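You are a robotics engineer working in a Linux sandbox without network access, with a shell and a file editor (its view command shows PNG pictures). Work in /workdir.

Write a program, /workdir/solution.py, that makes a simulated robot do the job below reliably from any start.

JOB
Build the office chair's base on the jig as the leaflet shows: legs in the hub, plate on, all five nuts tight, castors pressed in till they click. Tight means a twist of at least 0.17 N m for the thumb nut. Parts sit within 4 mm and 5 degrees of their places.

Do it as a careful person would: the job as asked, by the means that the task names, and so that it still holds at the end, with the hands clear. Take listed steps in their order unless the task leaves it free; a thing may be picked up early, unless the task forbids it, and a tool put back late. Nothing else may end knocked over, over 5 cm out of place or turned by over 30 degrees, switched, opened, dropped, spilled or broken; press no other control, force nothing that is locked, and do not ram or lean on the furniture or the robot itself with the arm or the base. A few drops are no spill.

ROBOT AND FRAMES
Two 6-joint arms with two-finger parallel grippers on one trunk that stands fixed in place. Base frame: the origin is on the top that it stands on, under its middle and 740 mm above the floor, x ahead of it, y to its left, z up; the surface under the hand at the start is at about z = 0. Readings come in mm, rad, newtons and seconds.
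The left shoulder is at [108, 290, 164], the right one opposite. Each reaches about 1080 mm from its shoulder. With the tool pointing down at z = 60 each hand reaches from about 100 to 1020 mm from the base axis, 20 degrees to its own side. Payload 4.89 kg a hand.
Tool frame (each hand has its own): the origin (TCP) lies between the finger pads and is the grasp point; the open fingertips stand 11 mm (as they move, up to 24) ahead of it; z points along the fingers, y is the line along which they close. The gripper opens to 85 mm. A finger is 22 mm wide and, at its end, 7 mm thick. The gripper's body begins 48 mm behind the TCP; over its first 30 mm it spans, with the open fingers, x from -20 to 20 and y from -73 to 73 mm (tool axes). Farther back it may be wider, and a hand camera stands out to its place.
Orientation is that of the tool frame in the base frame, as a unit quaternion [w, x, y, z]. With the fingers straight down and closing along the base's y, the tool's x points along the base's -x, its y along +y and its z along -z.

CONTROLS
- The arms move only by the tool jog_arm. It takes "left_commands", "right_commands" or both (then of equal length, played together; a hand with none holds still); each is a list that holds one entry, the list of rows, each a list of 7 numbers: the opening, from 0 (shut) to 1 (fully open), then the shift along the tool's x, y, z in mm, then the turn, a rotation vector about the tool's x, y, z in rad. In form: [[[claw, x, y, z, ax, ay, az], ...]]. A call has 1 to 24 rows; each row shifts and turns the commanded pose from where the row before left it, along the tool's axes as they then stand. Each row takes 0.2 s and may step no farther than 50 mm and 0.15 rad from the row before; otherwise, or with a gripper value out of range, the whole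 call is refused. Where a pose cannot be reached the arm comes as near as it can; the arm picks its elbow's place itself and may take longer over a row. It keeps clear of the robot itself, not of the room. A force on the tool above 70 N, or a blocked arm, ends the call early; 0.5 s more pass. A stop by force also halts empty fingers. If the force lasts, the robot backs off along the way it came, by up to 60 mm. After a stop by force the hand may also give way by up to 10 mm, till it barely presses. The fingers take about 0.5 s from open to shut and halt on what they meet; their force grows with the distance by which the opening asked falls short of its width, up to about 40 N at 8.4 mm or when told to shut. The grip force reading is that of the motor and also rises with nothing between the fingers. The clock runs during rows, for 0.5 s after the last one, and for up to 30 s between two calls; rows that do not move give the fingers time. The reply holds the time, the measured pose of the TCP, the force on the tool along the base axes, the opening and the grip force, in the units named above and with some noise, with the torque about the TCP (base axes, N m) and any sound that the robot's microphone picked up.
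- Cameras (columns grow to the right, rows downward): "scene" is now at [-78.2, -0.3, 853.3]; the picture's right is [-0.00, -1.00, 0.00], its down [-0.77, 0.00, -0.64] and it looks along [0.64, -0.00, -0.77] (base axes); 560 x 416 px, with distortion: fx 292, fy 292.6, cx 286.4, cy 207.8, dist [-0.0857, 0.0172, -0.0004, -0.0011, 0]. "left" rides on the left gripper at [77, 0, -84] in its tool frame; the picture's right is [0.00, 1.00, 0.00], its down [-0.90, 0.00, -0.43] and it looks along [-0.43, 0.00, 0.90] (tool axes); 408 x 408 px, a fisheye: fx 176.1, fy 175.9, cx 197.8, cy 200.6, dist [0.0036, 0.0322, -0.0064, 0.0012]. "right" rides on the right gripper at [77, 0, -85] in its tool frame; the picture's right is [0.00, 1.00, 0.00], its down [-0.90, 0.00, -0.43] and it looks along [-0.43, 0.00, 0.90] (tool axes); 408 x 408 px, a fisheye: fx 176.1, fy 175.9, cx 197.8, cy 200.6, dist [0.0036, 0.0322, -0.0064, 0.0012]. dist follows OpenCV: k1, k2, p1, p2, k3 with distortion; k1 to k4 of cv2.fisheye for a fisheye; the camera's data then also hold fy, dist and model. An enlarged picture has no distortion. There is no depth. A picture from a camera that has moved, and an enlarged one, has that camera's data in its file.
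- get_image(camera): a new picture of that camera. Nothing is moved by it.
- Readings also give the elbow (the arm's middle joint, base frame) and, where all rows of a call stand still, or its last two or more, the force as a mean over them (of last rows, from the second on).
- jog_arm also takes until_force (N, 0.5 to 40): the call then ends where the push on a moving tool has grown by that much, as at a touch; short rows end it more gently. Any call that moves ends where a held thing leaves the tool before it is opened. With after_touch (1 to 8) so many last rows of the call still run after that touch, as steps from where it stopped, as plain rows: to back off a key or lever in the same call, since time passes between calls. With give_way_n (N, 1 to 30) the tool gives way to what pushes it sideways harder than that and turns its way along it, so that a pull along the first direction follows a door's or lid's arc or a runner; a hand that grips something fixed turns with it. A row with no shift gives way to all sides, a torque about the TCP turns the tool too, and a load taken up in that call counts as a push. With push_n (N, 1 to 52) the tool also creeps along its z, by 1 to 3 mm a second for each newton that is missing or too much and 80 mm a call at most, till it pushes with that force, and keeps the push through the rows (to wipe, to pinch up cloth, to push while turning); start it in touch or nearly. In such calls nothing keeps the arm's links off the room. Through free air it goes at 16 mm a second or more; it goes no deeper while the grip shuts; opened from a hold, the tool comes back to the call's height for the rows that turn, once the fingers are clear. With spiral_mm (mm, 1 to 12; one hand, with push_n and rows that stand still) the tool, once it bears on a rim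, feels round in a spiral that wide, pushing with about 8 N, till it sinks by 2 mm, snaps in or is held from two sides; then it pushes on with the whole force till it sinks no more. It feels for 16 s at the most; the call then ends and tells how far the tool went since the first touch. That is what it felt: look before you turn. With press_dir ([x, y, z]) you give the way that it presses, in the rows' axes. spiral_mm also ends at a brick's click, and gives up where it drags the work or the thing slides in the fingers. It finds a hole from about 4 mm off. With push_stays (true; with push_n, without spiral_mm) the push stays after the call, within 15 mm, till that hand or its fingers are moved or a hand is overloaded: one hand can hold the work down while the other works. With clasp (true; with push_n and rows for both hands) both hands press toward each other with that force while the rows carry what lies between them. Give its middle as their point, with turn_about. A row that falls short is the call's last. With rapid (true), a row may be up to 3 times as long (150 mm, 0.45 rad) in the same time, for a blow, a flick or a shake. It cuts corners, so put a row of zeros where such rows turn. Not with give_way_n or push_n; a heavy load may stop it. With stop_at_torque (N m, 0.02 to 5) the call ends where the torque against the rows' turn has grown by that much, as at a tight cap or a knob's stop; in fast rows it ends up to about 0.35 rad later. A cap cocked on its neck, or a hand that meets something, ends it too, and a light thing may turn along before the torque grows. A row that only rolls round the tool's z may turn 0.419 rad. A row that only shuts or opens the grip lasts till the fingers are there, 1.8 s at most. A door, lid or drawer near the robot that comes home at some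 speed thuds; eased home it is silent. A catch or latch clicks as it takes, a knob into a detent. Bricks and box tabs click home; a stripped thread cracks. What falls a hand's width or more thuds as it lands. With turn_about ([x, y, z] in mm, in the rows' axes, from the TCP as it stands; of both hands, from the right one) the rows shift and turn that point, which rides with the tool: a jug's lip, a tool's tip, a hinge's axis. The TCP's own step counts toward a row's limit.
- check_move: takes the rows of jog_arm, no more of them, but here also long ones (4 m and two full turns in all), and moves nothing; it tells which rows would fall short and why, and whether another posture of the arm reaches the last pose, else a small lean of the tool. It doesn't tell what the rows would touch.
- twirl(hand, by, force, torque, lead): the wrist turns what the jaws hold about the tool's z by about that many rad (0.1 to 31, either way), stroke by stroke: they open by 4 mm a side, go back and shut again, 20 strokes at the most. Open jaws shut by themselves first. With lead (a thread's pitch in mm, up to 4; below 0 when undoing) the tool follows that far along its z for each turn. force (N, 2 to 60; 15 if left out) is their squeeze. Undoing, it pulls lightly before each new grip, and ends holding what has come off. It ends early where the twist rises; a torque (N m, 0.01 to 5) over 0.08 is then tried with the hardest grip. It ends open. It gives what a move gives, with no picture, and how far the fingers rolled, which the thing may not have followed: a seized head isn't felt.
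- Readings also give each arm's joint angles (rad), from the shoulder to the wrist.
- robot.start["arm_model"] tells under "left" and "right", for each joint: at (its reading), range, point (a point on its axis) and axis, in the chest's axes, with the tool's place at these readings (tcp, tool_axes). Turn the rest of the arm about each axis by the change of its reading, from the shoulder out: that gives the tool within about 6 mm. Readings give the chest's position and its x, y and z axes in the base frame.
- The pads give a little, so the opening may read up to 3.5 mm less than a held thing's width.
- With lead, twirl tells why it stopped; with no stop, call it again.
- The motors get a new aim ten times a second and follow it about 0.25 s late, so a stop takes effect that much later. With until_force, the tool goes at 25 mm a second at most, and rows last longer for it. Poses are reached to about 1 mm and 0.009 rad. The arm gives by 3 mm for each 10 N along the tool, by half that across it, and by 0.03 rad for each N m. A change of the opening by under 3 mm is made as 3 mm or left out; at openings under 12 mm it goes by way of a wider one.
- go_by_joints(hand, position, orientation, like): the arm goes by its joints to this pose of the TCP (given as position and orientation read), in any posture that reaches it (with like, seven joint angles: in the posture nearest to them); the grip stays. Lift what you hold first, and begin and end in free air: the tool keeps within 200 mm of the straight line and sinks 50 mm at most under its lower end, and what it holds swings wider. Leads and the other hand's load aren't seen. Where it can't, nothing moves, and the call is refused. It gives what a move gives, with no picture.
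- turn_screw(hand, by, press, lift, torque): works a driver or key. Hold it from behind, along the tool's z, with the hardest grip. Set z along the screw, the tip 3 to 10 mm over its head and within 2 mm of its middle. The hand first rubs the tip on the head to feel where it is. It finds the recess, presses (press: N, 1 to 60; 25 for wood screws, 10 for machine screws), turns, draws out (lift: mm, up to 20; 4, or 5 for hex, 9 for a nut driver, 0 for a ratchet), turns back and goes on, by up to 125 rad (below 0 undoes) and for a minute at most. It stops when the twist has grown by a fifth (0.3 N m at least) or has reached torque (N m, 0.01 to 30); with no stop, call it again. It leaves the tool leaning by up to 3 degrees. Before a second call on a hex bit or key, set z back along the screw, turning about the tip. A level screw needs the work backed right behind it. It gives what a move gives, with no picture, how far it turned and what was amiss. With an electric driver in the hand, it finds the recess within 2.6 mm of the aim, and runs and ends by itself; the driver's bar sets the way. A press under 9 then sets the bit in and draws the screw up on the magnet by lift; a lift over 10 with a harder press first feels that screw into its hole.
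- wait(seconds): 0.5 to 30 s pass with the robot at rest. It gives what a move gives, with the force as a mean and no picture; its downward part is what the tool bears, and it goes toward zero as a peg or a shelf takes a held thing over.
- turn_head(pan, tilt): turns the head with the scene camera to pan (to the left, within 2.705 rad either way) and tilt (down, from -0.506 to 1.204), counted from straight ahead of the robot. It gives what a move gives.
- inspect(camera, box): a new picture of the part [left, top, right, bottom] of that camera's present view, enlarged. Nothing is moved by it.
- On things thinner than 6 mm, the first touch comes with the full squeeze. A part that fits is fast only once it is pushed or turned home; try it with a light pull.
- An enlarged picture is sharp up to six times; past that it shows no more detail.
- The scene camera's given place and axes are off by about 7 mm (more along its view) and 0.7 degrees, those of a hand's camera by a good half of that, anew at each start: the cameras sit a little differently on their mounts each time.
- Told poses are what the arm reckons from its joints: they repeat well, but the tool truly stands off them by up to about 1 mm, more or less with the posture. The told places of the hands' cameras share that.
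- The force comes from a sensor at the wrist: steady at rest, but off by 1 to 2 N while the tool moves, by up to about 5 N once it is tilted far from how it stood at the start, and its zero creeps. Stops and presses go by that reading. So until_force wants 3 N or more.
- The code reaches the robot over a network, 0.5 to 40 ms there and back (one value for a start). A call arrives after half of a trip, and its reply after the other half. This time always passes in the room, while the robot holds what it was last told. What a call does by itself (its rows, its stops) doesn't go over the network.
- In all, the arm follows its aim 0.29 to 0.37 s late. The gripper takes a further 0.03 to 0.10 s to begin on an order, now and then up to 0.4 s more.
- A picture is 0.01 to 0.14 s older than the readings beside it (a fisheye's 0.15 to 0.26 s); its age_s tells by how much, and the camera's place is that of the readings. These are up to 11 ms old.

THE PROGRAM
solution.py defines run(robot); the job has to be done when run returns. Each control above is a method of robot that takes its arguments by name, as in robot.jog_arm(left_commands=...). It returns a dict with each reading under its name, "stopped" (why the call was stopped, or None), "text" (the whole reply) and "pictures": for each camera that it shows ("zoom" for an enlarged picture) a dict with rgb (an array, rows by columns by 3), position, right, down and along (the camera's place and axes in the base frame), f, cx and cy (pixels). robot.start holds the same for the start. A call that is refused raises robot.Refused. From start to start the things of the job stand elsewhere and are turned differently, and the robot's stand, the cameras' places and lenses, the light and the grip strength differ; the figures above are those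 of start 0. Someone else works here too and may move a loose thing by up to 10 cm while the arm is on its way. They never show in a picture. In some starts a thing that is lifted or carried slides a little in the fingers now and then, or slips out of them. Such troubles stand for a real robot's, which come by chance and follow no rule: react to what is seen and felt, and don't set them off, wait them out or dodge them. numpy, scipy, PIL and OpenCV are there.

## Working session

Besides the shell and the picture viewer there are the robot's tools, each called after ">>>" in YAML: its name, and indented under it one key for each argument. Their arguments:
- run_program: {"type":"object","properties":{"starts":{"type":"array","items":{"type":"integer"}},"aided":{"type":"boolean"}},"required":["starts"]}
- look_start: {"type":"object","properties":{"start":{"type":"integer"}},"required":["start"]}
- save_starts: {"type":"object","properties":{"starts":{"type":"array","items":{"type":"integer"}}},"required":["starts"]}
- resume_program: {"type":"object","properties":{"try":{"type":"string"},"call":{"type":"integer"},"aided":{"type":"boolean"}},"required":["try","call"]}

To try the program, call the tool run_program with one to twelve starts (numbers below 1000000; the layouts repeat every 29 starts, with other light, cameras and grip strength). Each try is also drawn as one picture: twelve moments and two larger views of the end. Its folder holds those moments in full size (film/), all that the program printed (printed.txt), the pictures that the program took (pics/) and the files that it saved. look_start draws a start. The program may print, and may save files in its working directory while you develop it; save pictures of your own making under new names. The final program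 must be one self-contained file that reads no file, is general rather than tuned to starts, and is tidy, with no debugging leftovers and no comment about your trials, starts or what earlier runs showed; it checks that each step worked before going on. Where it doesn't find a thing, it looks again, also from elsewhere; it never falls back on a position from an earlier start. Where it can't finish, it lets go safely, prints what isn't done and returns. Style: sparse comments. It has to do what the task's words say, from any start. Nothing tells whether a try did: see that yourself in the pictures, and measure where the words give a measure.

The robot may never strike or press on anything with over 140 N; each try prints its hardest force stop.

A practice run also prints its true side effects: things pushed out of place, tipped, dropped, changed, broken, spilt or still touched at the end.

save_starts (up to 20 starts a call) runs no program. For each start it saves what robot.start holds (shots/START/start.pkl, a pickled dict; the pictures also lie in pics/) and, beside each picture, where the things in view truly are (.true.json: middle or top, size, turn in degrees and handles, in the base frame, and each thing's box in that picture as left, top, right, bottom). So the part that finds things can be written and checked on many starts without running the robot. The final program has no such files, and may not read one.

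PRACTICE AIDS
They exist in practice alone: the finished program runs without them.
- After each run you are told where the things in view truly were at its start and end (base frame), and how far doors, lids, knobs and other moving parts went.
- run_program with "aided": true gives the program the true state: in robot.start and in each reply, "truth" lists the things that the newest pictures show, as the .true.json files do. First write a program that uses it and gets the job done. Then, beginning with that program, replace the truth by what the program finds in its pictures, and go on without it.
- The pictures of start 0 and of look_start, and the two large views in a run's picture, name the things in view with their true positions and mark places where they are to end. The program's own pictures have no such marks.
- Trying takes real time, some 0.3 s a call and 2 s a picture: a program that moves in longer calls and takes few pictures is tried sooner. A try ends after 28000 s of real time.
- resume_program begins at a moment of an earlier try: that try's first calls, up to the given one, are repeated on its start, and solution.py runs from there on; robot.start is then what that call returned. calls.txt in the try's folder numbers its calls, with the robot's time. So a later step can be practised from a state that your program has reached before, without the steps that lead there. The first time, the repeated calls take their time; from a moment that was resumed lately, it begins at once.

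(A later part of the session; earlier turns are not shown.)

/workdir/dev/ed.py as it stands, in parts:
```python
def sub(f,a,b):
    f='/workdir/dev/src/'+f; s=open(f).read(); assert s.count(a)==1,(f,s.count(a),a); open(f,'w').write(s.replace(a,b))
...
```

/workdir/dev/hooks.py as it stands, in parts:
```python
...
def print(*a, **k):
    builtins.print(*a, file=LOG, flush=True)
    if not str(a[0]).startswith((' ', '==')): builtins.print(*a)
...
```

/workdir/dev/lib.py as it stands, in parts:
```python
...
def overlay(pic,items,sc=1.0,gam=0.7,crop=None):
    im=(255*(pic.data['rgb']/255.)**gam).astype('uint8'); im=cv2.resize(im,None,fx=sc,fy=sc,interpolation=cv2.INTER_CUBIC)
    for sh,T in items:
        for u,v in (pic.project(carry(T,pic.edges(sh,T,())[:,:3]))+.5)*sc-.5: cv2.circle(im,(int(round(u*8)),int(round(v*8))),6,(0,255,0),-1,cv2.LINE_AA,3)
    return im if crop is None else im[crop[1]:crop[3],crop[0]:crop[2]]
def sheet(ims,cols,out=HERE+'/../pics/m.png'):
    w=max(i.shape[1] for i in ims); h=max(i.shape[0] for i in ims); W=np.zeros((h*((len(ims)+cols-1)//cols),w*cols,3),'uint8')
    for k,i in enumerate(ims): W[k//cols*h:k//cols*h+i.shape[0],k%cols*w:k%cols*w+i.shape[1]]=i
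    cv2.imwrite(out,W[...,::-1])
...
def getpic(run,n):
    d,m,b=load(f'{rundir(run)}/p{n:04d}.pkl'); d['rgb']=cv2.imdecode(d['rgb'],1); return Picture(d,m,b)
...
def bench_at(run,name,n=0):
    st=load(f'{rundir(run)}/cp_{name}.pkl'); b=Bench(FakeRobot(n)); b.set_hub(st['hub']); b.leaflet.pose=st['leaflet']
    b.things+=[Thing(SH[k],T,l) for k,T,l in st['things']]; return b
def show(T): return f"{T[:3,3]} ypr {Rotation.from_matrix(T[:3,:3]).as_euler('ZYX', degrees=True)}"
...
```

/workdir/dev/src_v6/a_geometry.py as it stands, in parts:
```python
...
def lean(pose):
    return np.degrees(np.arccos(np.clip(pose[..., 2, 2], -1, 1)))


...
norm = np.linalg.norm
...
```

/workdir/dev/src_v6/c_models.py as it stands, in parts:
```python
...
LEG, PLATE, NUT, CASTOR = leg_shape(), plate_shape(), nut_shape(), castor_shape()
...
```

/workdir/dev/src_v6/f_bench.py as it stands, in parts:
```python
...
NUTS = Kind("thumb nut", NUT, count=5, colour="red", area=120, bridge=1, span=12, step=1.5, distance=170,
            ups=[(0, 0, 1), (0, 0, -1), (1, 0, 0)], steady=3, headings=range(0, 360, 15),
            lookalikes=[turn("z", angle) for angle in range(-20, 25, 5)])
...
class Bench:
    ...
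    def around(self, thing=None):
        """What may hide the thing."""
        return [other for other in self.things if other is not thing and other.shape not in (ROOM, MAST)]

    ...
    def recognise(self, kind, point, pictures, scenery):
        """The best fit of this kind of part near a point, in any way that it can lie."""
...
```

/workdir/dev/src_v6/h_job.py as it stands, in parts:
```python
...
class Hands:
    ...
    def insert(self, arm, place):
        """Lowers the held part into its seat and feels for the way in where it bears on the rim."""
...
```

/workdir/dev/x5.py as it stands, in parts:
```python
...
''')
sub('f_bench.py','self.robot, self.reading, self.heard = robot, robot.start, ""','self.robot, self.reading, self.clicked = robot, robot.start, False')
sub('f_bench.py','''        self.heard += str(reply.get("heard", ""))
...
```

```bash
cd /workdir/dev; cat src/d_vision.py hooks.py lib.py
```

```text
# ---------------------------------------------------------------- seeing

@dataclass(eq=False)
class Thing:
    shape: Shape
    pose: np.ndarray
    loose: bool = False

    @property
    def centre(self):
        return carry(self.pose, self.shape.centre)

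    def hides(self, points, eye, skin=0.5):
        rays = unit(eye - points)
        near = norm(np.cross(self.centre - points, rays), axis=1) < self.shape.radius + abs(skin)
        local = inv(self.pose)
        near[near] = self.shape.hides(carry(local, points[near]), carry(local, eye), skin)
        return near


class Picture:
    def __init__(self, data, mount, balls):
        """mount corrects the camera's told pose; balls (x, y, z, radius) stand for the robot."""
        self.data, self.mount = data, mount
        self.told = frame(data["position"], np.transpose([data["right"], data["down"], data["along"]]))
        self.balls = balls[norm(balls[:, :3] - self.eye, axis=1) > balls[:, 3] + 15]
        self.tones = np.sqrt(data["rgb"].astype(np.float32) / 255)
        self.blurred = {}

    @property
    def eye(self):
        return (self.told @ self.mount)[:3, 3]

    def project(self, points, nudge=np.eye(4)):
        data, pose = self.data, self.told @ self.mount @ nudge
        x, y, z = np.moveaxis((points - pose[:3, 3]) @ pose[:3, :3], -1, 0)
        if data.get("model") == "fisheye":
            radius = np.hypot(x, y) + 1e-9
            angle = np.arctan2(radius, z)
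            gain = angle * np.polyval([*data["dist"][3::-1], 1], np.minimum(angle, 1.6) ** 2) / radius
        else:
            gain = 1 / np.maximum(z, 1e-3)
            if data.get("model"):
                gain *= np.polyval([*data["dist"][1::-1], 1], np.minimum((x * x + y * y) * gain ** 2, 2))
        return np.stack([data["cx"] + data["f"] * gain * x, data["cy"] + data.get("fy", data["f"]) * gain * y], -1)

    def scale(self, point):
        """Pixels to the millimetre."""
        return self.data["f"] / norm(point - self.eye)

    def frames(self, pixels):
        inside = np.all((pixels > 4) & (pixels < np.array(self.tones.shape[1::-1]) - 5), axis=-1)
        if self.data.get("model") == "fisheye":
            inside &= norm(pixels - (self.data["cx"], self.data["cy"]), axis=-1) < 0.46 * len(self.tones)
        return inside

    def shows(self, points, scenery=(), skin=0.5):
        shown = self.frames(self.project(points))
        rays, toward = points[shown] - self.eye, self.balls[:, :3] - self.eye
        depth = np.clip(unit(rays) @ toward.T, 0, norm(rays, axis=1)[:, None])
        miss = (toward ** 2).sum(1) - 2 * depth * (unit(rays) @ toward.T) + depth ** 2
        shown[shown] = np.all(miss > (self.balls[:, 3] + 2) ** 2, axis=1)
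        for thing in scenery:
            shown[shown] = ~thing.hides(points[shown], self.eye, skin)
        return shown

    def smooth(self, grain):
        """The blurred picture and the noise of a difference across that grain."""
        if grain not in self.blurred:
            image = cv2.GaussianBlur(self.tones, (0, 0), 0.8 * grain)
            noise = np.percentile(norm(image[::3, 2 * grain:] - image[::3, :-2 * grain], axis=2), 30)
            self.blurred[grain] = image, noise
        return self.blurred[grain]

    def edges(self, shape, pose, scenery):
        """The shape's edge rows that this picture should show, in the shape's frame."""
        rows = shape.outline(carry(inv(pose), self.eye))
        return rows[self.shows(carry(pose, rows[:, :3]), scenery)]

    def trace(self, rows, pose):
        """Pixels of edge rows, the direction across each, and whether that is known to be the lighter side."""
        pixels = self.project(carry(pose, rows[:, :3]))
        along = unit(self.project(carry(pose, rows[:, :3] + 0.1 * rows[:, 3:6])) - pixels)
        across = along[:, ::-1] * (-1, 1)
        lighter = ((self.project(carry(pose, rows[:, :3] + 0.1 * rows[:, 6:])) - pixels) * across).sum(1)
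        return pixels, across * np.where(lighter < 0, -1, 1)[:, None], np.any(rows[:, 6:], axis=1)


def sample(image, pixels):
    pixels = pixels.astype(np.float32)
    return cv2.remap(image, pixels[..., 0], pixels[..., 1], cv2.INTER_CUBIC, borderMode=cv2.BORDER_REPLICATE)


def match(picture, rows, pose, window):
    """For each edge row the likeliest edge within window pixels: its place, the way across it and its weight."""
    pixels, across, sided = picture.trace(rows, pose)
    grain = max(1, round(window / 5))
    image, noise = picture.smooth(grain)
    steps = np.arange(-window - grain, window + 1.1 * grain, grain / 4)
    probes = pixels[:, None] + steps[:, None] * across[:, None]
    profile = np.mean([sample(image, probes + k * grain * across[:, None, ::-1] * (-1, 1)) for k in (-2, -1, 0, 1, 2)], axis=0)
    change, steps = profile[:, 8:] - profile[:, :-8], steps[5:-5]
    strength = norm(change, axis=2) * ((change.sum(2) > 0) | ~sided[:, None])
    before, middle, after = strength[:, :-2], strength[:, 1:-1], strength[:, 2:]
    peaks = (middle - 1.5 * noise - 0.005).clip(0) * (middle >= before) * (middle > after)
    best = np.arange(len(rows)), np.argmax(np.sqrt(peaks) * np.exp(-(steps / window) ** 2), axis=1)
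    vertex = (before - after)[best] / np.minimum(2 * (before - 2 * middle + after)[best], -1e-6)
    offset = steps[best[1]] + grain / 4 * vertex.clip(-1, 1)
    return pixels + offset[:, None] * across, across, (peaks[best] / 0.03).clip(0, 1)


Fit = namedtuple("Fit", "pose share evidence")


def likeliest(fits):
    return max(fits, key=lambda found: found.evidence)


def fit(shape, pose, pictures, slack, windows=(5, 3, 1.5, 0.8), scenery=(), pivot=None, mount_slack=None):
    """Lays the shape's edges onto the pictures; gives the pose and how well the edges are met.

    slack is how far the pose may be off about the pivot (mm and degrees). With mount_slack the pictures' mount
    is corrected as well.
    """
    pivot = shift(*carry(pose, shape.centre)) if pivot is None else pivot
    slack = np.r_[slack, [] if mount_slack is None else mount_slack]
    slack = np.where(np.arange(len(slack)) % 6 < 3, slack, np.radians(slack))
    numbers, start = np.zeros(len(slack)), inv(pivot) @ pose

    def misses(numbers):
        now = pivot @ twist(numbers[:6] * slack[:6]) @ start
        nudge = np.eye(4) if mount_slack is None else twist(numbers[6:] * slack[6:])
        return np.concatenate([((picture.project(carry(now, rows[:, :3]), nudge) - found) * across).sum(1)
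                               for picture, rows, found, across, _, _ in views])

    for window in windows:
        views = []
        for picture in pictures:
            rows = picture.edges(shape, pose, scenery)
            if len(rows) >= 12:
                scale = picture.scale(pivot[:3, 3])
                width = max(2.0, window * scale)
                views.append((picture, rows, *match(picture, rows, pose, width),
                              np.tile([width, 0.3 + 0.15 * scale, min(1.0, 30 / len(rows))], (len(rows), 1))))
        if not views:
            return Fit(pose, 0.0, -np.inf)
        weights = np.concatenate([view[4] for view in views])
        width, error, share = np.vstack([view[5] for view in views]).T
        for _ in range(3):
            miss = misses(numbers)
            slopes = np.transpose([(misses(numbers + 1e-3 * step) - miss) / 1e-3 for step in np.eye(len(slack))])
            trust = weights * share / error ** 2 / (1 + (3 * miss / width) ** 2)
            numbers -= np.linalg.solve(slopes.T * trust @ slopes + np.eye(len(slack)), slopes.T * trust @ miss + numbers)
        pose = pivot @ twist(numbers[:6] * slack[:6]) @ start
        if mount_slack is not None:
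            for picture in pictures:
                picture.mount = picture.mount @ twist(numbers[6:] * slack[6:])
            miss, numbers[6:] = misses(np.r_[numbers[:6], np.zeros(6)]), 0
        else:
            miss = misses(numbers)
    met = np.sqrt(weights) * (abs(miss) < 2 * error)
    return Fit(pose, float(met.mean()), float((met - 0.45).sum() - (numbers ** 2).sum()))


def search(shape, poses, pictures, span, step, scenery=(), count=4):
    """The best few of these poses, each tried at level offsets of up to span."""
    ticks = np.arange(-span, span + step / 2, step)
    offsets = box(ticks, ticks, [0])
    scores, counts = np.zeros((len(poses), len(offsets))), np.zeros((len(poses), len(offsets)))
    ways = circle((0, 0, 0), "z", 1, np.arange(16) * 22.5)[1][:, :2].astype(np.float32)
    for picture in pictures:
        reach = max(1, round(0.7 * step * picture.scale(carry(poses[0], shape.centre))))
        image, noise = picture.smooth(max(1, reach // 3))
        slope = np.stack([cv2.Sobel(image.sum(2), cv2.CV_32F, *order) for order in ((1, 0), (0, 1))], -1) * max(1, reach // 3) / 7
        size = norm(slope, axis=2, keepdims=True) + 1e-6
        answer = np.sqrt(((size - 2 * noise - 0.005) / 0.1).clip(0, 1)) * (slope @ ways.T / size).clip(0) ** 8
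        answer = cv2.dilate(answer, cv2.getStructuringElement(cv2.MORPH_ELLIPSE, (2 * reach + 1,) * 2))
        answer = np.dstack([answer, np.maximum(answer, np.roll(answer, 8, axis=2))]) - 0.7 * answer.mean(2, keepdims=True)
        for k, pose in enumerate(poses):
            rows = picture.edges(shape, pose, scenery) if span < shape.radius / 2 else shape.outline(carry(inv(pose), picture.eye))
            rows = rows[::1 + len(rows) // 150]
            _, across, sided = picture.trace(rows, pose)
            pixels = picture.project(carry(pose, rows[:, :3]) + offsets[:, None]).round()
            inside = picture.frames(pixels)
            u, v = np.moveaxis((pixels * inside[..., None]).astype(int), -1, 0)
            scores[k] += (answer[v, u, np.argmax(across @ ways.T, axis=1) + 16 * ~sided] * inside).sum(1)
            counts[k] += inside.sum(1)
    scores /= counts + 0.2 * counts.max() + 1
    best = []
    for index in np.argsort(-scores, axis=None)[:400]:
        k, j = divmod(index, len(offsets))
        pose = shift(*offsets[j]) @ poses[k]
        if len(best) < count and all(norm(carry(pose, shape.corners) - carry(other, shape.corners), axis=1).max() > 3 * step
                                     for other in best):
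            best.append(pose)
    return best


# ---- dev hooks
import pickle, time, base64, zlib, sys, traceback
np.set_printoptions(precision=1, suppress=True, linewidth=220)
import builtins, warnings
warnings.simplefilter('ignore')
LOG = open('log.txt', 'w')
def print(*a, **k):
    builtins.print(*a, file=LOG, flush=True)
    if not str(a[0]).startswith((' ', '==')): builtins.print(*a)
_call = Bench.call
NCALL = [0]
VERBOSE = [False]
DEG = np.array([1, 1, 1, 57.3, 57.3, 57.3])
T0 = time.time()
def call(self, control, **a):
    try: r = _call(self, control, **a)
    finally: NCALL[0] += 1
    if r.get('stopped') or r.get('heard') or 'push_n' in a or control == 'twirl' or VERBOSE[0] and control not in ('inspect', 'get_image'):
        side = 'left' if ('left_commands' in a or a.get('hand') == 'left' or a.get('camera') == 'left') else 'right'
        extra = [l[:150] for l in r['text'].split('\n') if not l.startswith(('left_', 'right_', 'chest', 'head', 'time:', 'truth', 'left joints allow', 'right joints allow'))]
        extra = [l.replace('the force on the tool changed by as much as was asked', 'TOUCH').split('; the commanded')[0] for l in extra]
        g = self.reading
        print(f"    #{NCALL[0]} t={r['time']} {control} {({k: v for k, v in a.items() if 'commands' not in k and k != 'press_dir'})} p={g[side+'_position']} F={g[side+'_ft_force']} w={g[side+'_gripper_width']} g={g[side+'_grasp_force']} {extra}")
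    return r
Bench.call = call
_pic = Picture.__init__
def pinit(self, data, mount, balls):
    _pic(self, data, mount, balls); self.n = NCALL[0]
    d = dict(data); d['rgb'] = cv2.imencode('.jpg', d['rgb'], [cv2.IMWRITE_JPEG_QUALITY, 98])[1]
    pickle.dump((d, mount, balls), open(f'p{NCALL[0]:04d}.pkl', 'wb'))
Picture.__init__ = pinit
NAMES = {LEG: 'leg', PLATE: 'plate', NUT: 'nut', CASTOR: 'castor'}
ALLN = {**NAMES, HUB: 'hub', LEAFLET: 'leaflet', JIG: 'jig'}
def show(T): return f"{T[:3,3]} ypr {Rotation.from_matrix(T[:3,:3]).as_euler('ZYX', degrees=True)}"
def checkpoint(j, label):
    b = j.bench; parts = [t for t in b.things if t.shape in NAMES]
    st = dict(hub=b.hub.pose, leaflet=b.leaflet.pose, home=j.leaflet_home, left=len(j.steps), mounts=[a.mount for a in b.arms], n=NCALL[0],
              lenses={h: (b.lenses[h]['cx'], b.lenses[h]['cy'], b.lenses[h]['f']) for h in ('left', 'right')},
              things=[(NAMES[t.shape], t.pose, t.loose) for t in parts],
              dislikes=[(a.side, NAMES[s], k, j.dislikes[a, g]) for a in b.arms for s in NAMES for k, g in enumerate(GRASPS[s]) if j.dislikes[a, g]],
              arms=[(a.claw, a.aim, parts.index(a.load) if a.load in parts else None, a.hold) for a in b.arms])
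    pickle.dump(st, open(f'cp_{label}.pkl', 'wb'))
def restore(j):
    b = j.bench; st = pickle.loads(zlib.decompress(base64.b64decode(STATE))); NCALL[0] = st['n']; shapes = {v: k for k, v in NAMES.items()}
    b.set_hub(st['hub']); b.leaflet.pose = st['leaflet']; j.leaflet_home = st['home']; del j.steps[:len(j.steps) - st['left']]
    ts = [Thing(shapes[n], T, l) for n, T, l in st['things']]; b.things += ts
    b.lenses = {h: dict(cx=c[0], cy=c[1], f=c[2], rgb=range(408)) for h, c in st['lenses'].items()}
    for side, s, k, v in st['dislikes']: j.dislikes[getattr(b, side), GRASPS[shapes[s]][k]] = v
    for a, m, (claw, aim, load, hold) in zip(b.arms, st['mounts'], st['arms']):
        a.mount, a.claw, a.aim, a.hold = m, claw, aim, hold; a.load = None if load is None else ts[load]
        if a.load: a.grasp = Grasp(inv(hold), a.width, 0)
BENCH = [None]
def near(shape, pose):
    c = carry(pose, shape.centre); ts = [t for t in BENCH[0].reading.get('truth', []) if ALLN.get(shape, '?') in t['name']]
    if not ts: return ''
    t = min(ts, key=lambda t: norm(t['centre'] - c))
    return f"| est-true {c - t['centre']} yaw {t['yaw']} tilt {t['tilt']}"
_rec = Bench.recognise
def rec(self, kind, point, pictures, scenery):
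    t0 = time.time(); r = _rec(self, kind, point, pictures, scenery); pose, share, ev = r
    print('    recognise', kind.name, [p.n for p in pictures], '->', show(pose), f'{share:.2f} {ev:.0f}', near(kind.shape, pose), f'{time.time()-t0:.1f}s'); return r
Bench.recognise = rec
_fit = fit
def fit(shape, pose, pictures, *a, **k):
    r = _fit(shape, pose, pictures, *a, **k); f = sys._getframe(1)
    while f.f_code.co_name in ('<listcomp>', '<genexpr>', 'likeliest'): f = f.f_back
    who = f.f_code.co_name
    if who in ('fitted', 'study', 'glance', 'measure_hold', 'hover', 'tighten', 'find_leaflet', 'calibrate', 'confirm'):
        step = untwist(inv(pose) @ r.pose) * DEG; step[:3] = carry(r.pose, shape.centre) - carry(pose, shape.centre)
        print('   ', who, ALLN[shape], [p.n for p in pictures], step, f'{r.share:.2f} {r.evidence:.0f}', near(shape, r.pose) if shape in NAMES else show(r.pose) if who != 'hover' else '')
    return r
def logged(cls, method, text=lambda *a: '', after=None):
    f = getattr(cls, method)
    def g(*a, **k):
        print(f'  {method} #{NCALL[0]}', text(*a)); r = f(*a, **k)
        if after: print('   ->', after(r, *a))
        return r
    setattr(cls, method, g)
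def about_move(j):
    m = j.move
    return '' if m is None else f'cost {m.cost:.1f} w {m.grasp.width} g {show(m.grasp.pose)} to {"table" if m.place.base is None else "seat"} {show(m.place.pose)}'
logged(Hands, 'take', lambda j, arm, thing, grasp: f'{arm.side} {name(thing)} at {thing.centre} {about_move(j)}', lambda r, j, arm, *a: f'width {arm.width}')
logged(Hands, 'insert', after=lambda r, j, arm, place: f'depth {untwist(inv(place.pose) @ arm.pose @ arm.hold) * DEG}')
for m in ('start_thread', 'set_down', 'press_home', 'tighten', 'slide_leaflet'): logged(Hands, m)
logged(Job, 'lay_down')
logged(Hands, 'look_at', lambda j, p, d: f'{p} {d}')
logged(Job, 'put_aside', lambda j, t: f'{name(t)} {t.centre}')
logged(Job, 'make_room', lambda j, m, *a: f'cost {m.cost:.1f}')
_attempt = Job.attempt
def attempt(self, label, *a):
    checkpoint(self, label.replace(' ', '')); b = self.bench
    print(f'== {label} call {NCALL[0]} t={b.reading["time"]} real {time.time()-T0:.0f} missing', [b.missing(k) for k in KINDS.values()], flush=True)
    if STOP and label.startswith(STOP): return False
    return _attempt(self, label, *a)
Job.attempt = attempt
_init = Job.__init__
def init(self, robot):
    _init(self, robot); BENCH[0] = self.bench
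    if STATE: restore(self)
Job.__init__ = init
STOP = None
logged(Hands, 'swivel', after=lambda r, j, arm, place: f'{r} F {arm.read("ft_force")} T {arm.read("ft_torque")}')
_weigh = Arm.weigh
def weigh(self):
    r = _weigh(self); print(f'    weigh #{NCALL[0]} p={self.read("position")} F={self.read("ft_force")}'); return r
Arm.weigh = weigh
_grip = Arm.grip
def grip(self, width):
    _grip(self, width)
    if width == 0: print(f'    grip #{NCALL[0]} w={self.width} F={self.read("ft_force")} T={self.read("ft_torque")}')
Arm.grip = grip
for _m in ('recover', 'get_bearings', 'fit_leg', 'fit_plate', 'fit_nut', 'fit_castor', 'tidy_up'):
    def _wrap(f):
        def g(*a, **k):
            try: return f(*a, **k)
            except Trouble: raise
            except Exception: print('NUMERIC', traceback.format_exc()); raise
        return g
    setattr(Job, _m, _wrap(getattr(Job, _m)))
import glob,pickle,sys,time,os
HERE=os.path.dirname(os.path.abspath(__file__))
exec(compile(''.join(open(f).read() for f in sorted(glob.glob(HERE+'/src/[a-z]_*.py'))),'allsrc','exec'))
np.set_printoptions(precision=2,suppress=True,linewidth=190)
sys.path.insert(0,HERE+'/..')
def load(f): return pickle.load(open(f,'rb'))
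def overlay(pic,items,sc=1.0,gam=0.7,crop=None):
    im=(255*(pic.data['rgb']/255.)**gam).astype('uint8'); im=cv2.resize(im,None,fx=sc,fy=sc,interpolation=cv2.INTER_CUBIC)
    for sh,T in items:
        for u,v in (pic.project(carry(T,pic.edges(sh,T,())[:,:3]))+.5)*sc-.5: cv2.circle(im,(int(round(u*8)),int(round(v*8))),6,(0,255,0),-1,cv2.LINE_AA,3)
    return im if crop is None else im[crop[1]:crop[3],crop[0]:crop[2]]
def sheet(ims,cols,out=HERE+'/../pics/m.png'):
    w=max(i.shape[1] for i in ims); h=max(i.shape[0] for i in ims); W=np.zeros((h*((len(ims)+cols-1)//cols),w*cols,3),'uint8')
    for k,i in enumerate(ims): W[k//cols*h:k//cols*h+i.shape[0],k%cols*w:k%cols*w+i.shape[1]]=i
    cv2.imwrite(out,W[...,::-1])
def told(s,h):
    q=s[h+'_orientation']; return frame(s[h+'_position'],Rotation.from_quat([*q[1:],q[0]]).as_matrix())
def jq(s,h): return np.delete(s[h+'_joint angles'],2)[None]
def robot_balls(s):
    out=[]
    for h in('left','right'):
        b=hand_balls(s[h+'_gripper_width']); out+=[Linkage(h).balls(jq(s,h))[0],np.c_[carry(told(s,h),b[:,:3]),b[:,3]]]
    return np.vstack(out)
def true_things(n):
    import json; out={}
    for c in ('scene','left','right'):
        for t in json.load(open(f'{HERE}/../shots/{n}/pics/000_{c}.true.json'))['things']: out[(t['name'],tuple(t['centre']))]=t
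    return [out[k] for k in sorted(out)]
def true_hub(n):
    L=[t['centre'] for t in true_things(n) if t['name']=='base leg']; return np.array([min(l[0] for l in L)+195,L[0][1]+401,62])
class FakeRobot:
    def __init__(s,n): s.start=load(f'{HERE}/../shots/{n}/start.pkl')
def rundir(run): return glob.glob(f'{HERE}/../runs/{run[0]:03d}_start{run[1]}' if isinstance(run,tuple) else f'{HERE}/../runs/{run:03d}_*')[0]
def getpic(run,n):
    d,m,b=load(f'{rundir(run)}/p{n:04d}.pkl'); d['rgb']=cv2.imdecode(d['rgb'],1); return Picture(d,m,b)
SH={'leg':LEG,'plate':PLATE,'nut':NUT,'castor':CASTOR}
def bench_at(run,name,n=0):
    st=load(f'{rundir(run)}/cp_{name}.pkl'); b=Bench(FakeRobot(n)); b.set_hub(st['hub']); b.leaflet.pose=st['leaflet']
    b.things+=[Thing(SH[k],T,l) for k,T,l in st['things']]; return b
def show(T): return f"{T[:3,3]} ypr {Rotation.from_matrix(T[:3,:3]).as_euler('ZYX', degrees=True)}"
def maskim(b,p):
    cells,seen,col=b.patches(p); im=255*(sample(p.data['rgb'],p.project(cells))/255)**.7*np.where(seen,1,.4)[...,None]
    for k,c in((NUTS,(255,0,255)),(PLATES,(255,255,0)),(CASTORS,(0,255,255))): im[col[k]]=im[col[k]]*.6+np.array(c)*.4
    return im.astype('uint8')[::-1,::-1]
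def true_bench(n):
    b=Bench(FakeRobot(n)); b.set_hub(shift(*true_hub(n))); b.leaflet.pose=load(HERE+'/leaflets.pkl')[n]
    for t in true_things(n):
        c=shift(*t['centre'])@turn('z',t['yaw'])
        if 'leg' in t['name']: sh,T=LEG,shift(t['centre'][0],t['centre'][1]-151,53.3)@turn('z',90)@turn('y',9.7)
        elif 'plate' in t['name']: sh,T=PLATE,c@turn('z',-18)@shift(z=-8.5)
        elif 'nut' in t['name']: sh,T=NUT,c@shift(z=-10.5)
        else: sh=CASTOR; T=c@(turn('x',90) if t['tilt']>60 else turn('y',t['tilt']))@shift(*-CASTOR.centre)
        b.things.append(Thing(sh,T,True))
    return b
def nm(t): return KINDS[t.shape].name if t.shape in KINDS else {ROOM:'room',JIG:'jig',HUB:'hub',LEAFLET:'leaflet',MAST:'mast'}[t.shape]
def why(arm,shape,poses,things,top=3):
    out=[]
    for P in poses:
      for g in GRASPS[shape]:
        T=P@g.pose
        if 180-lean(T)>78: continue
        M=np.array([shift(z=up)@T@shift(z=-back) for back,up in ((0,0),(BACK,0),(0,BACK),(BACK/2,0),(0,BACK/2))])
        q,ok=arm.solve(M)
        if not ok.all(): continue
        out.append((arm.clearance(M,g.width+PLAY,things,most=20.).min(),M,g,q))
    out.sort(key=lambda o:-o[0]); print('  ',arm.side,len(out),'reachable')
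    for c,M,g,q in out[:top]:
        res=[]
        for t in things:
            A=arm.balls(q); Hn=placed(M,hand_balls(g.width+PLAY))
            ga=gap(A.reshape(-1,4),[t]).reshape(A.shape[:2]); gh=gap(Hn.reshape(-1,4),[t]).reshape(Hn.shape[:2])
            if ga.min()<6: res.append((nm(t),'arm',round(ga.min()),tuple(map(int,np.unravel_index(ga.argmin(),ga.shape)))))
            if gh.min()<3: res.append((nm(t),'hand',round(gh.min()),tuple(map(int,np.unravel_index(gh.argmin(),gh.shape)))))
        print('     ',round(c,1),'w',g.width,'z',M[0][:3,2],'q',q[0],res)
```

```bash
cd /workdir; sed -n 70,135p runs/039_start13/log.txt | cut -c1-250; ls runs/039_start13 | grep -v '^p0' | head -50
```

```text
    recognise leg [115] -> [ 441.2 -664.8   34.5] ypr [ 97.2   4.5 -90. ] 0.80 64 | est-true [-1.1  0.5  0.2] yaw 97.0 tilt 90 6.0s
    study leg [118, 120] [-0.5 -0.  -0.8  1.4 -0.4  0.1] 0.93 224 | est-true [ 0.  -0.5  0.8] yaw 90.0 tilt 10
    recognise leg [118, 120] -> [ 579.7 -657.6   52.9] ypr [89.9  9.7  0.4] 0.93 224 | est-true [-0.  -0.5  0.8] yaw 90.0 tilt 10 7.4s
  take #120 right leg at [ 580.  -506.5   17.8] cost 8.0 w 43.4 g [164.3   0.    5.9] ypr [180. -30. 180.] to seat [ 615.5 -105.7   62. ] ypr [143.8   0.    0. ]
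    glance leg [122] [ 0.1  0.5 -0.1 -0.  -0.   0. ] 0.92 114 | est-true [ 0.  -0.   0.7] yaw 90.0 tilt 10
    grip #124 w=44.0 F=[-1.5, -1.5, -0.4] T=[0.04, -0.09, 0.14]
   -> width 44.0
  insert #125 
    fitted leg [129] [-0.1  0.8 -0.5  0.1 -0.  -0. ] 0.99 51 | est-true [0.7 0.1 0.4] yaw 144.0 tilt 0
    hover hub [129] [-0.3 -0.1 -0.1  0.   0.   0. ] 0.82 70 
    #131 t=274.9 jog_arm {'until_force': 5} p=[483.2, -9.6, 67.5] F=[-2.1, 1.1, -2.4] w=44.0 g=46.9 ['stopped in row 19 (right hand): TOUCH']
   -> depth [-0.3 -0.7 -1.5  0.1 -0.2  0.2]
    glance leg [134] [ 0.5 -0.5 -0.  -0.5  0.1 -0.1] 0.89 105 | est-true [1.2 0.1 0.8] yaw 144.0 tilt 0
== leg 3 call 134 t=278.0 real 441 missing [0, 0, 0, 0]
  make_room #134 cost inf
  put_aside #134 thumb nut [375.8 167.3   9.9]
    study nut [138, 140] [ 0.9 -0.9  0.1  2.1  2.  -0.6] 0.66 21 | est-true [-0.3  0.4 -1. ] yaw -57.0 tilt 0
    recognise thumb nut [138, 140] -> [376.6 165.3  -0.9] ypr [-79.1  -3.3   0.3] 0.67 21 | est-true [-0.6 -0.1 -1.4] yaw -57.0 tilt 0 0.8s
  take #140 left thumb nut at [376.4 165.9   9.6] cost 0.4 w 24 g [-0.  -0.  31.7] ypr [-157.5    0.  -180. ] to table [538.1 475.2   0. ] ypr [0. 0. 0.]
    glance nut [142] [ 0.4 -0.4  0.3  0.1  0.2 -0.4] 0.91 22 | est-true [-0.2 -0.5 -1.1] yaw -57.0 tilt 0
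    grip #144 w=24.5 F=[0.4, 0.6, 0.1] T=[-0.1, 0.06, 0.04]
   -> width 24.5
  set_down #145 
    #146 t=304.2 jog_arm {} p=[526.4, 460.2, 89.3] F=[0.4, 0.0, 0.3] w=0.0 g=37.1 ['stopped in row 14 (left hand): the held thing left the tool']
leg 3: the left arm was stopped: stopped in row 14 (left hand): the held thing left the tool; the commanded pose is now the measured one
  look_at #146 [526.4 460.2   0. ] 300
    recognise thumb nut [149] -> [509.2 407.    0.3] ypr [148.5   5.7  -5.7] 0.54 4 | est-true [-0.2  3.7 -0.3] yaw -46.0 tilt 60 1.0s
  make_room #149 cost inf
  slide_leaflet #149 
  take #149 left leaflet at [ 274.3 -121.   131.6] 
    grip #153 w=2.8 F=[2.2, 0.4, 1.2] T=[-0.12, 0.24, -0.09]
   -> width 2.8
    find_leaflet leaflet [161, 165] [ 1.7  3.1  0.1  0.1 -0.  -0.7] 0.81 49 [367.2 -52.7   0.2] ypr [-6.9 -0.   0.1]
    study leg [170, 172] [-0.4  0.5  0.9 -0.4 -0.3  0.1] 0.89 222 | est-true [-0.3 -0.4  1.3] yaw 90.0 tilt 10
    recognise leg [170, 172] -> [ 739.6 -657.6   52.8] ypr [89.9  9.5  0.5] 0.89 222 | est-true [-0.3 -0.4  1.3] yaw 90.0 tilt 10 14.7s
  take #172 right leg at [ 739.7 -506.4   18.3] cost 0.5 w 47.3 g [109.9   0.    0.8] ypr [180.  10. 180.] to seat [ 615.5 -105.7   62. ] ypr [-0.2  0.   0. ]
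    glance leg [174] [ 0.7 -0.1 -0.2 -0.   0.2 -0.1] 0.95 117 | est-true [ 0.4 -0.5  1.1] yaw 90.0 tilt 10
    grip #176 w=47.2 F=[-0.9, 0.5, 0.3] T=[-0.09, -0.14, -0.01]
   -> width 47.2
  insert #177 
    fitted leg [181] [ 1.  -0.5 -1.4 -0.1  0.5  0.1] 0.92 86 | est-true [ 0.6 -0.9  0.7] yaw 0.0 tilt 0
    hover hub [181] [-0.1  0.  -0.1 -0.  -0.  -0. ] 0.84 48 
   -> depth [ 0.4 -0.3 -0.8  0.1 -0.1  0.1]
    glance leg [186] [ 0.3  0.3 -0.8 -0.2 -0.1 -0.1] 0.93 106 | est-true [ 1.  -1.1  0.4] yaw 0.0 tilt 0
== leg 4 call 186 t=406.5 real 569 missing [0, 0, 0, 0]
    study leg [190, 192] [-0.5 -0.   0.1 -0.8 -0.1 -0.1] 0.93 221 | est-true [-0.3 -0.8  0.5] yaw 90.0 tilt 10
    recognise leg [190, 192] -> [ 659.2 -657.8   52.8] ypr [89.8  9.8 -0.2] 0.92 218 | est-true [-0.2 -0.8  0.5] yaw 90.0 tilt 10 7.7s
  take #192 right leg at [ 659.7 -506.8   17.5] cost 1.7 w 47.3 g [112.   0.   1.] ypr [180.   0. 180.] to seat [ 615.5 -105.7   62. ] ypr [-144.2    0.     0. ]
    glance leg [194] [ 0.7  0.6  0.4 -0.   0.   0. ] 0.97 124 | est-true [ 0.4 -0.1  0.9] yaw 90.0 tilt 10
    grip #196 w=47.2 F=[-1.0, 0.0, 0.3] T=[0.0, -0.1, 0.05]
   -> width 47.2
  insert #197 
    fitted leg [200] [ 0.3 -0.1 -1.2  0.   0.3  0.2] 0.77 53 | est-true [-0.3  0.1  0.9] yaw -143.0 tilt 1
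    hover hub [200] [-0.1  0.2 -0.1 -0.   0.   0. ] 0.83 71 
    #202 t=453.2 jog_arm {'until_force': 5} p=[524.6, -171.5, 63.0] F=[-0.3, 0.8, -2.1] w=47.2 g=46.8 ['stopped in row 19 (right hand): TOUCH']
   -> depth [ 0.   0.1 -0.8  0.2  0.1  0.1]
    glance leg [205] [ 0.7  0.6  0.1  0.2 -0.1  0.1] 0.96 115 | est-true [ 0.8 -0.1  0.9] yaw -144.0 tilt 0
== leg 5 call 205 t=456.3 real 625 missing [0, 0, 0, 0]
  make_room #205 cost 30.6
    study leg [209, 211] [-1.3 -1.5 -0.7  3.6  0.6 -2. ] 0.79 156 | est-true [-2.4 -0.9 -0.5] yaw 97.0 tilt 90
    recognise leg [209, 211] -> [ 438.3 -666.6   29. ] ypr [ 96.6   2.6 -86.5] 0.79 159 | est-true [-2.4 -0.9 -0.6] yaw 97.0 tilt 90 6.6s
  take #211 right leg at [ 429.6 -511.9   21.4] cost 30.6 w 37.5 g [124.  -13.4 -14.3] ypr [180.    6.9  90. ] to table [ 681.5 -455.4   27.9] ypr [-152.3    2.3  -90. ]
    glance leg [216] [ 0.6  0.2 -0.  -0.3  0.1 -0. ] 0.82 53 | est-true [-1.8 -0.8 -0.6] yaw 97.0 tilt 90
    grip #218 w=37.5 F=[-1.0, 0.5, 0.0] T=[-0.13, -0.18, 0.01]
   -> width 37.5
  set_down #219 
calls.txt
cp_clampplate.pkl
cp_findingthejig.pkl
cp_leg1.pkl
cp_leg2.pkl
cp_leg3.pkl
cp_leg4.pkl
cp_leg5.pkl
cp_thumbnut1.pkl
cp_thumbnut2.pkl
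cp_thumbnut3.pkl
cp_thumbnut4.pkl
cp_thumbnut5.pkl
cp_tidyingup.pkl
film
film.png
log.txt
p1000.pkl
p1005.pkl
p1010.pkl
p1011.pkl
p1013.pkl
p1014.pkl
p1016.pkl
p1019.pkl
p1021.pkl
p1023.pkl
p1028.pkl
p1032.pkl
p1033.pkl
p1035.pkl
p1036.pkl
p1038.pkl
p1042.pkl
p1044.pkl
p1046.pkl
p1050.pkl
p1055.pkl
p1056.pkl
p1058.pkl
p1059.pkl
p1061.pkl
p1064.pkl
p1067.pkl
p1069.pkl
p1074.pkl
p1078.pkl
p1079.pkl
p1081.pkl
p1082.pkl
```

```bash
cd /workdir/dev; cat ed.py t30.py; grep -n "thumb nut \[42[0-9], 4[0-9][0-9]\]\|thumb nut \[45[0-9], 4[0-9][0-9]\]" ../runs/039_start13/log.txt | cut -c1-200
```

```text
def sub(f,a,b):
    f='/workdir/dev/src/'+f; s=open(f).read(); assert s.count(a)==1,(f,s.count(a),a); open(f,'w').write(s.replace(a,b))
def between_(f,a,b,new):
    f='/workdir/dev/src/'+f; s=open(f).read(); i=s.index(a); j=s.index(b,i); open(f,'w').write(s[:i]+new+s[j:])
# Monte Carlo of fallen parts
exec(open('t16.py').read().replace("__name__=='__main__'","False"))
import io,contextlib as cl
def state(n,kind,k):
    j=Dry(n); b=j.bench; H=b.hub.pose; order=[LEGS,PLATES,NUTS,CASTORS]; steps=list(j.steps)
    first={LEGS:0,PLATES:5,NUTS:6,CASTORS:11}[kind]
    for i,st in enumerate(steps[:first+k]):
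        kk=LEGS if i<5 else PLATES if i<6 else NUTS if i<11 else CASTORS
        t=b.loose(kk)[0]; t.loose=False
        t.pose=H if kk is PLATES else H@st[2]@(np.eye(4) if kk is LEGS else STUD@shift(z=3) if kk is NUTS else SOCKET)
    for t in b.loose():
        if any(j.crowds(t,o) for o in b.things if not o.loose and o.shape in KINDS): t.pose=j.open_places(t)[0].pose
    return j,steps[first+k]
def fallen(j,kind,r,up,xy):
    b=j.bench; t=b.loose(kind)[0]; P=shift(*carry(b.jig.pose,(*xy,0)))@turn('z',r.uniform(0,360))@resting(kind.shape,up)
    others=without(b.things,t)
    for z in (65,12,0):
        Q=shift(z=z)@P; sk=placed(Q,kind.shape.skin()); low=sk[sk[:,2]<z+3]
        if np.mean(gap(low,others)<3)>(0.8 if z!=12 else 0.1):
            if gap(sk,others).min()>-1 and gap(placed(shift(z=2)@Q,kind.shape.skin()),others).min()>-1: t.pose=Q; return t
            return None
UPS={NUTS:[(0,0,1),(0,0,-1),(1,0,0)],CASTORS:[(0,1,0),(0,-1,0),(-.71,0,.71),(-.71,0,.71),(1,0,.05)],LEGS:[LEGS.ups[k] for k in (0,2,3,4)],PLATES:[(0,0,1)]}
if __name__=='__main__':
  kind={'nut':NUTS,'castor':CASTORS,'leg':LEGS,'plate':PLATES}[sys.argv[1]]; r=np.random.default_rng(int(sys.argv[3]) if sys.argv[3:] else 0); done=0; bad=0
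  while done<int(sys.argv[2]):
    n=int(r.integers(18)); k=int(r.integers(kind.count)) if kind is not NUTS and kind is not CASTORS else 4
    j,st=state(n,kind,k); up=UPS[kind][r.integers(len(UPS[kind]))]
    xy=r.normal(0,130,2) if kind is NUTS and r.random()<.6 else (r.uniform(-300,280),r.uniform(-600,600) if kind is not LEGS else r.uniform(-500,0))
    t=fallen(j,kind,r,up,xy)
    if t is None: continue
    P=t.pose
    if kind is LEGS:
        for o in j.bench.loose(kind):
            if o is not t: j.bench.things.remove(o)
    done+=1; t0=time.time(); out=io.StringIO()
    with cl.redirect_stdout(out): ok=j.attempt(*st)
    bad+=not ok
    print('ok ' if ok else 'BAD',n,k,np.round(xy),'z%.0f'%carry(P,kind.shape.centre)[2],up,'yaw %.0f'%heading(P),' '.join(j.log),out.getvalue().strip()[:70],f'{time.time()-t0:.0f}s',flush=True)
    if not ok: pickle.dump((n,k,P),open(f'/tmp/bad_{sys.argv[1]}_{done}.pkl','wb'))
  print(bad,'of',done)
310:    recognise thumb nut [428, 430] -> [509.7 400.   22.1] ypr [ 161.    -7.2 -177.2] 0.35 -18 | est-true [ 0.4 -3.   0.7] yaw -46.0 tilt 60 1.0s
318:    recognise thumb nut [451, 453] -> [508.7 403.9  -1.2] ypr [-50.6  -0.6   2.3] 0.41 -4 | est-true [ 0.3  0.7 -1.7] yaw -46.0 tilt 60 0.7s
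```

```bash
cd /workdir/dev; python3 - <<'E'
from ed import *
sub('f_bench.py','ups=[(0, 0, 1), (0, 0, -1), (1, 0, 0)], steady=3','ups=[(0, 0, 1), (0, 0, -1), (1, 0, 0), (0.87, 0, 0.49)], steady=3')
E
cat > /tmp/a.py <<'E'
import sys; sys.path.insert(0,'/workdir/dev')
from lib import *
b=bench_at((39,13),'thumbnut5',13)
ims=[]
for ns in ((149,),(428,430),(451,453)):
    ps=[getpic((39,13),n) for n in ns]
    sc=[t for t in b.around() if norm(t.centre-(509,403,10))>20]
    r=b.recognise(NUTS,np.array([509,403,10.]),ps,sc); print(ns,show(r.pose),lean(r.pose),r.share,r.evidence)
    ims+=[cv2.resize(overlay(p,[(NUT,r.pose)]),(380,380)) for p in ps]
sheet(ims,5)
E
python3 /tmp/a.py; sed -i 's/UPS={NUTS:\[(0,0,1),(0,0,-1),(1,0,0)\]/UPS={NUTS:[(0,0,1),(0,0,-1),(1,0,0),(.87,0,.49),(.87,0,.49),(.87,0,.49)]/' t30.py
```

```text
(149,) [516.78 406.3    5.03] ypr [ 41.39 -59.36 -10.46] 59.927176332293556 0.6850801706314087 16.360023789810896
(428, 430) [516.48 407.25   6.51] ypr [ 37.46 -58.68  -6.22] 58.881838795410104 0.6072765588760376 21.577723528418282
(451, 453) [516.58 407.16   6.33] ypr [ 32.52 -59.14  -2.7 ] 59.18267196539384 0.6201155781745911 23.630116887926242
```

View /workdir/pics/m.png

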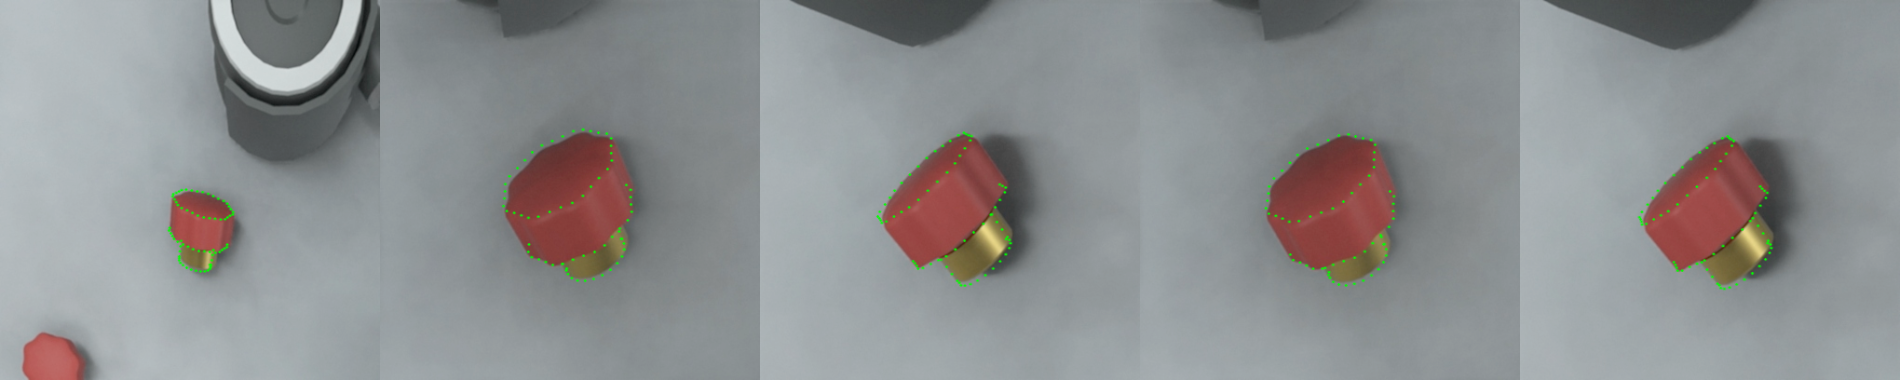

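```bash
cd /workdir/dev; (timeout 550 python3 t30.py nut 30 5 > /tmp/mc.txt 2>&1 &) ; for s in 4 5 7; do echo "--- $s"; awk '/^== castor 1/,/^== castor 2/' ../runs/039_start$s/log.txt | grep -v "recognise\|study" | cut -c1-220; done
```

```text
--- 4
== castor 1 call 391 t=1413.7 real 1358 missing [0, 0, 0, 0]
  make_room #391 cost 58.2
  slide_leaflet #391 
  take #391 left leaflet at [360.7  -3.2 131.6] 
    grip #396 w=2.9 F=[0.8, -0.1, 2.4] T=[0.01, 0.09, 0.01]
   -> width 2.9
    find_leaflet leaflet [405, 408] [-2.  -2.2  0.1  0.  -0.   1.2] 0.66 29 [452.8 -35.2   0.1] ypr [ 4.2 -0.   0. ]
  take #414 left castor at [741.5 469.   24.8] cost 9.0 w 53.5 g [15.2 34.8 43.3] ypr [ 54.5  45.2 134.8] to seat [968.   -5.2  82.7] ypr [-0.  0.  0.]
    glance castor [418] [ 0.3  0.3 -0.  -0.  -0.1 -0.1] 0.90 83 | est-true [-0.2  0.3  0.8] yaw 103.0 tilt 90
    grip #420 w=53.2 F=[0.9, -2.0, 0.5] T=[0.15, 0.06, -0.1]
   -> width 53.2
  swivel #420 
   -> False F [0.9, -2.0, 0.5] T [0.15, 0.06, -0.1]
  insert #421 
    fitted castor [424] [ 1.1 -1.3  1.9  0.3  1.1  0.7] 0.90 60 | est-true [-0.9 -0.6  0.6] yaw 0.0 tilt 0
    hover leg [424] [-1.8 -1.8  0.   0.   0.   0.1] 0.83 29 | est-true [-1.1 -1.   1.9] yaw 0.0 tilt 0
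    #426 t=1500.5 jog_arm {'until_force': 5} p=[980.2, 30.0, 126.8] F=[-0.5, -1.1, 1.4] w=53.2 g=37.4 ['stopped in row 12 (left hand): TOUCH']
   -> depth [-1.8 -1.3  3.2 -0.3  0.2  0.4]
    glance castor [429] [ 0.1  0.9 -0.4  0.6  0.5  0.2] 0.84 63 | est-true [-0.6  0.6  1.4] yaw 0.0 tilt 0
  take #429 left castor at [986.4  -5.4 104.4] cost 18.1 w 53.5 g [12.7 29.4 47.6] ypr [-106.1  -25.7 -146.3] to table [966.4  -5.4  85.4] ypr [-0.  0.  0.]
    glance castor [432] [-0.4 -0.4 -0.1 -0.1  0.1  0.1] 0.76 68 | est-true [-1.   0.2  1.3] yaw 0.0 tilt 0
    grip #434 w=53.2 F=[-0.4, -0.7, 0.4] T=[0.13, 0.01, 0.06]
   -> width 53.2
  press_home #434 
    weigh #435 p=[978.4, 23.9, 133.1] F=[-0.3, -0.4, 0.2]
    #436 t=1518.7 jog_arm {'push_n': 16} p=[978.0, 24.2, 131.4] F=[-1.7, 0.4, 14.9] w=53.2 g=37.9 ['heard: snap']
    #437 t=1520.6 jog_arm {'push_n': 2} p=[977.9, 23.4, 131.8] F=[-4.1, -0.4, 1.7] w=53.2 g=37.5 []
== castor 2 call 439 t=1524.1 real 1446 missing [0, 0, 0, 0]
--- 5
== castor 1 call 373 t=1359.5 real 1299 missing [0, 0, 0, 0]
  take #378 left castor at [681.  527.5  24.5] cost 9.1 w 53.5 g [15.2 34.8 43.3] ypr [-125.5  -45.2 -134.8] to seat [917.7 -55.6  82.7] ypr [-0.1  0.   0. ]
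    glance castor [380] [ 0.1 -0.   0.2  0.1 -0.2 -0.4] 0.92 112 | est-true [-0.9  0.5  0.7] yaw -90.0 tilt 90
    grip #382 w=53.2 F=[1.6, -1.2, 4.8] T=[0.26, 0.5, 0.01]
   -> width 53.2
  swivel #382 
   -> False F [1.6, -1.2, 4.8] T [0.26, 0.5, 0.01]
  insert #383 
    fitted castor [387] [ 0.9 -0.7  2.  -0.2 -0.5 -0.5] 0.76 62 | est-true [-1.3  1.6  1. ] yaw 0.0 tilt 1
    hover leg [387] [-1.9  1.2 -0.  -0.  -0.   0.1] 0.91 25 | est-true [-1.4  1.7  1.8] yaw 0.0 tilt 0
    #389 t=1397.7 jog_arm {'until_force': 5} p=[930.0, -19.2, 126.6] F=[1.8, -1.3, 5.2] w=53.2 g=50.1 ['stopped in row 13 (left hand): TOUCH']
   -> depth [-2.2  1.   2.4 -0.   0.3  0. ]
    glance castor [392] [ 0.   0.2 -0.4  0.2  0.   0.2] 0.85 93 | est-true [-1.3  1.6  0.6] yaw 0.0 tilt 0
  take #392 left castor at [935.7 -54.4 103.6] cost 18.1 w 53.5 g [12.7 29.4 47.6] ypr [-106.1  -25.7 -146.3] to table [915.7 -54.4  84.6] ypr [-0.1  0.   0. ]
    glance castor [394] [-0.1 -0.6  0.1 -0.   0.1  0.2] 0.84 86 | est-true [-1.3  1.1  0.7] yaw 0.0 tilt 0
    grip #396 w=52.9 F=[2.4, -1.0, 5.2] T=[0.24, 0.37, -0.1]
   -> width 52.9
  press_home #396 
    weigh #397 p=[928.9, -25.5, 132.8] F=[2.3, -0.9, 5.3]
    #398 t=1410.8 jog_arm {'push_n': 16} p=[928.8, -25.4, 131.9] F=[1.2, -0.7, 15.0] w=52.9 g=50.2 []
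    #399 t=1412.6 jog_arm {'push_n': 20} p=[928.7, -25.0, 131.1] F=[0.2, 2.7, 20.0] w=52.9 g=49.8 []
    #400 t=1414.5 jog_arm {'push_n': 24} p=[928.2, -24.8, 130.7] F=[0.1, 2.0, 23.6] w=52.9 g=49.6 ['heard: snap']
    #401 t=1416.3 jog_arm {'push_n': 2} p=[928.4, -24.9, 133.8] F=[3.2, 0.8, 1.5] w=48.8 g=49.3 []
== castor 2 call 403 t=1419.4 real 1357 missing [0, 0, 0, 0]
--- 7
== castor 1 call 441 t=1523.7 real 1448 missing [0, 0, 0, 0]
  make_room #441 cost 23.0
  slide_leaflet #441 
  take #441 left leaflet at [424.9 121.  131.5] 
    grip #446 w=2.9 F=[1.5, 0.6, 2.5] T=[-0.13, 0.31, -0.01]
   -> width 2.9
    find_leaflet leaflet [456, 459] [ 2.4  7.1  0.  -0.  -0.2 -1. ] 0.72 33 [ 519.  -128.9    0.4] ypr [-4.1 -0.2 -0. ]
  take #464 left castor at [641.8 207.2  25. ] cost 10.0 w 53.5 g [ 9.7 29.4 45.3] ypr [ 67.8  20.7 130.9] to seat [1019.3   -5.    82.7] ypr [-0.1  0.   0. ]
    glance castor [466] [ 0.2  0.4 -0.3  0.  -0.1 -0.1] 0.83 82 | est-true [ 1.1 -0.4  0.7] yaw -164.0 tilt 90
    grip #468 w=53.6 F=[-0.5, -2.2, 4.2] T=[0.18, -0.04, -0.1]
   -> width 53.6
  swivel #468 
   -> False F [-0.5, -2.2, 4.2] T [0.18, -0.04, -0.1]
  insert #469 
    fitted castor [473] [ 2.1 -1.4  2.2  0.8 -0.4  0. ] 0.86 48 | est-true [-0.2 -0.4  1.7] yaw 0.0 tilt 0
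    hover leg [473] [-1.9 -2.4  0.  -0.   0.  -0.1] 0.36 -11 | est-true [ 0.1 -1.2  1.9] yaw -1.0 tilt 0
    #475 t=1614.9 jog_arm {'until_force': 5} p=[1026.7, 26.5, 147.9] F=[0.3, -0.5, 1.7] w=53.6 g=48.7 ['stopped in row 5 (left hand): TOUCH']
    #476 t=1621.3 jog_arm {'push_n': 10, 'spiral_mm': 4} p=[1025.9, 24.6, 128.7] F=[0.0, -0.4, 2.9] w=53.6 g=48.4 ['the left tool went since the first touch: [-0.7, -2.1, -19.1]', 'stopped in row 6 (left hand): it sank a
    fitted castor [477] [-0.3 -0.1  0.6 -1.   0.6  0.1] 0.87 66 | est-true [-0.3 -0.7  1.6] yaw -1.0 tilt 2
   -> depth [-1.7 -1.9  4.  -0.9  0.3 -0.3]
    glance castor [480] [-0.1 -0.2 -0.2  1.5 -0.6  1.1] 0.79 69 | est-true [-0.4 -0.9  2.4] yaw 0.0 tilt 0
  take #480 left castor at [1037.6   -6.9  105.4] cost 19.4 w 53.5 g [ 9.7 29.4 45.3] ypr [-112.2  -20.7 -130.9] to table [1017.6   -6.9   86.4] ypr [-0.1  0.   0. ]
    glance castor [484] [-0.7 -0.5 -0.5 -0.2  0.1  0.2] 0.82 84 | est-true [-1.1 -1.4  1.9] yaw 0.0 tilt 0
    grip #486 w=53.3 F=[-0.1, 0.2, 0.4] T=[-0.02, 0.07, 0.02]
   -> width 53.3
  press_home #486 
    weigh #487 p=[1026.2, 23.0, 131.4] F=[0.0, 0.1, 0.3]
    #488 t=1640.3 jog_arm {'push_n': 16} p=[1025.7, 23.2, 128.3] F=[-3.6, 3.0, 15.1] w=53.3 g=49.2 ['heard: snap']
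    #489 t=1642.1 jog_arm {'push_n': 2} p=[1025.8, 22.8, 128.4] F=[-4.9, 1.1, 1.5] w=53.3 g=48.8 []
== castor 2 call 491 t=1645.6 real 1577 missing [0, 0, 0, 0]
```

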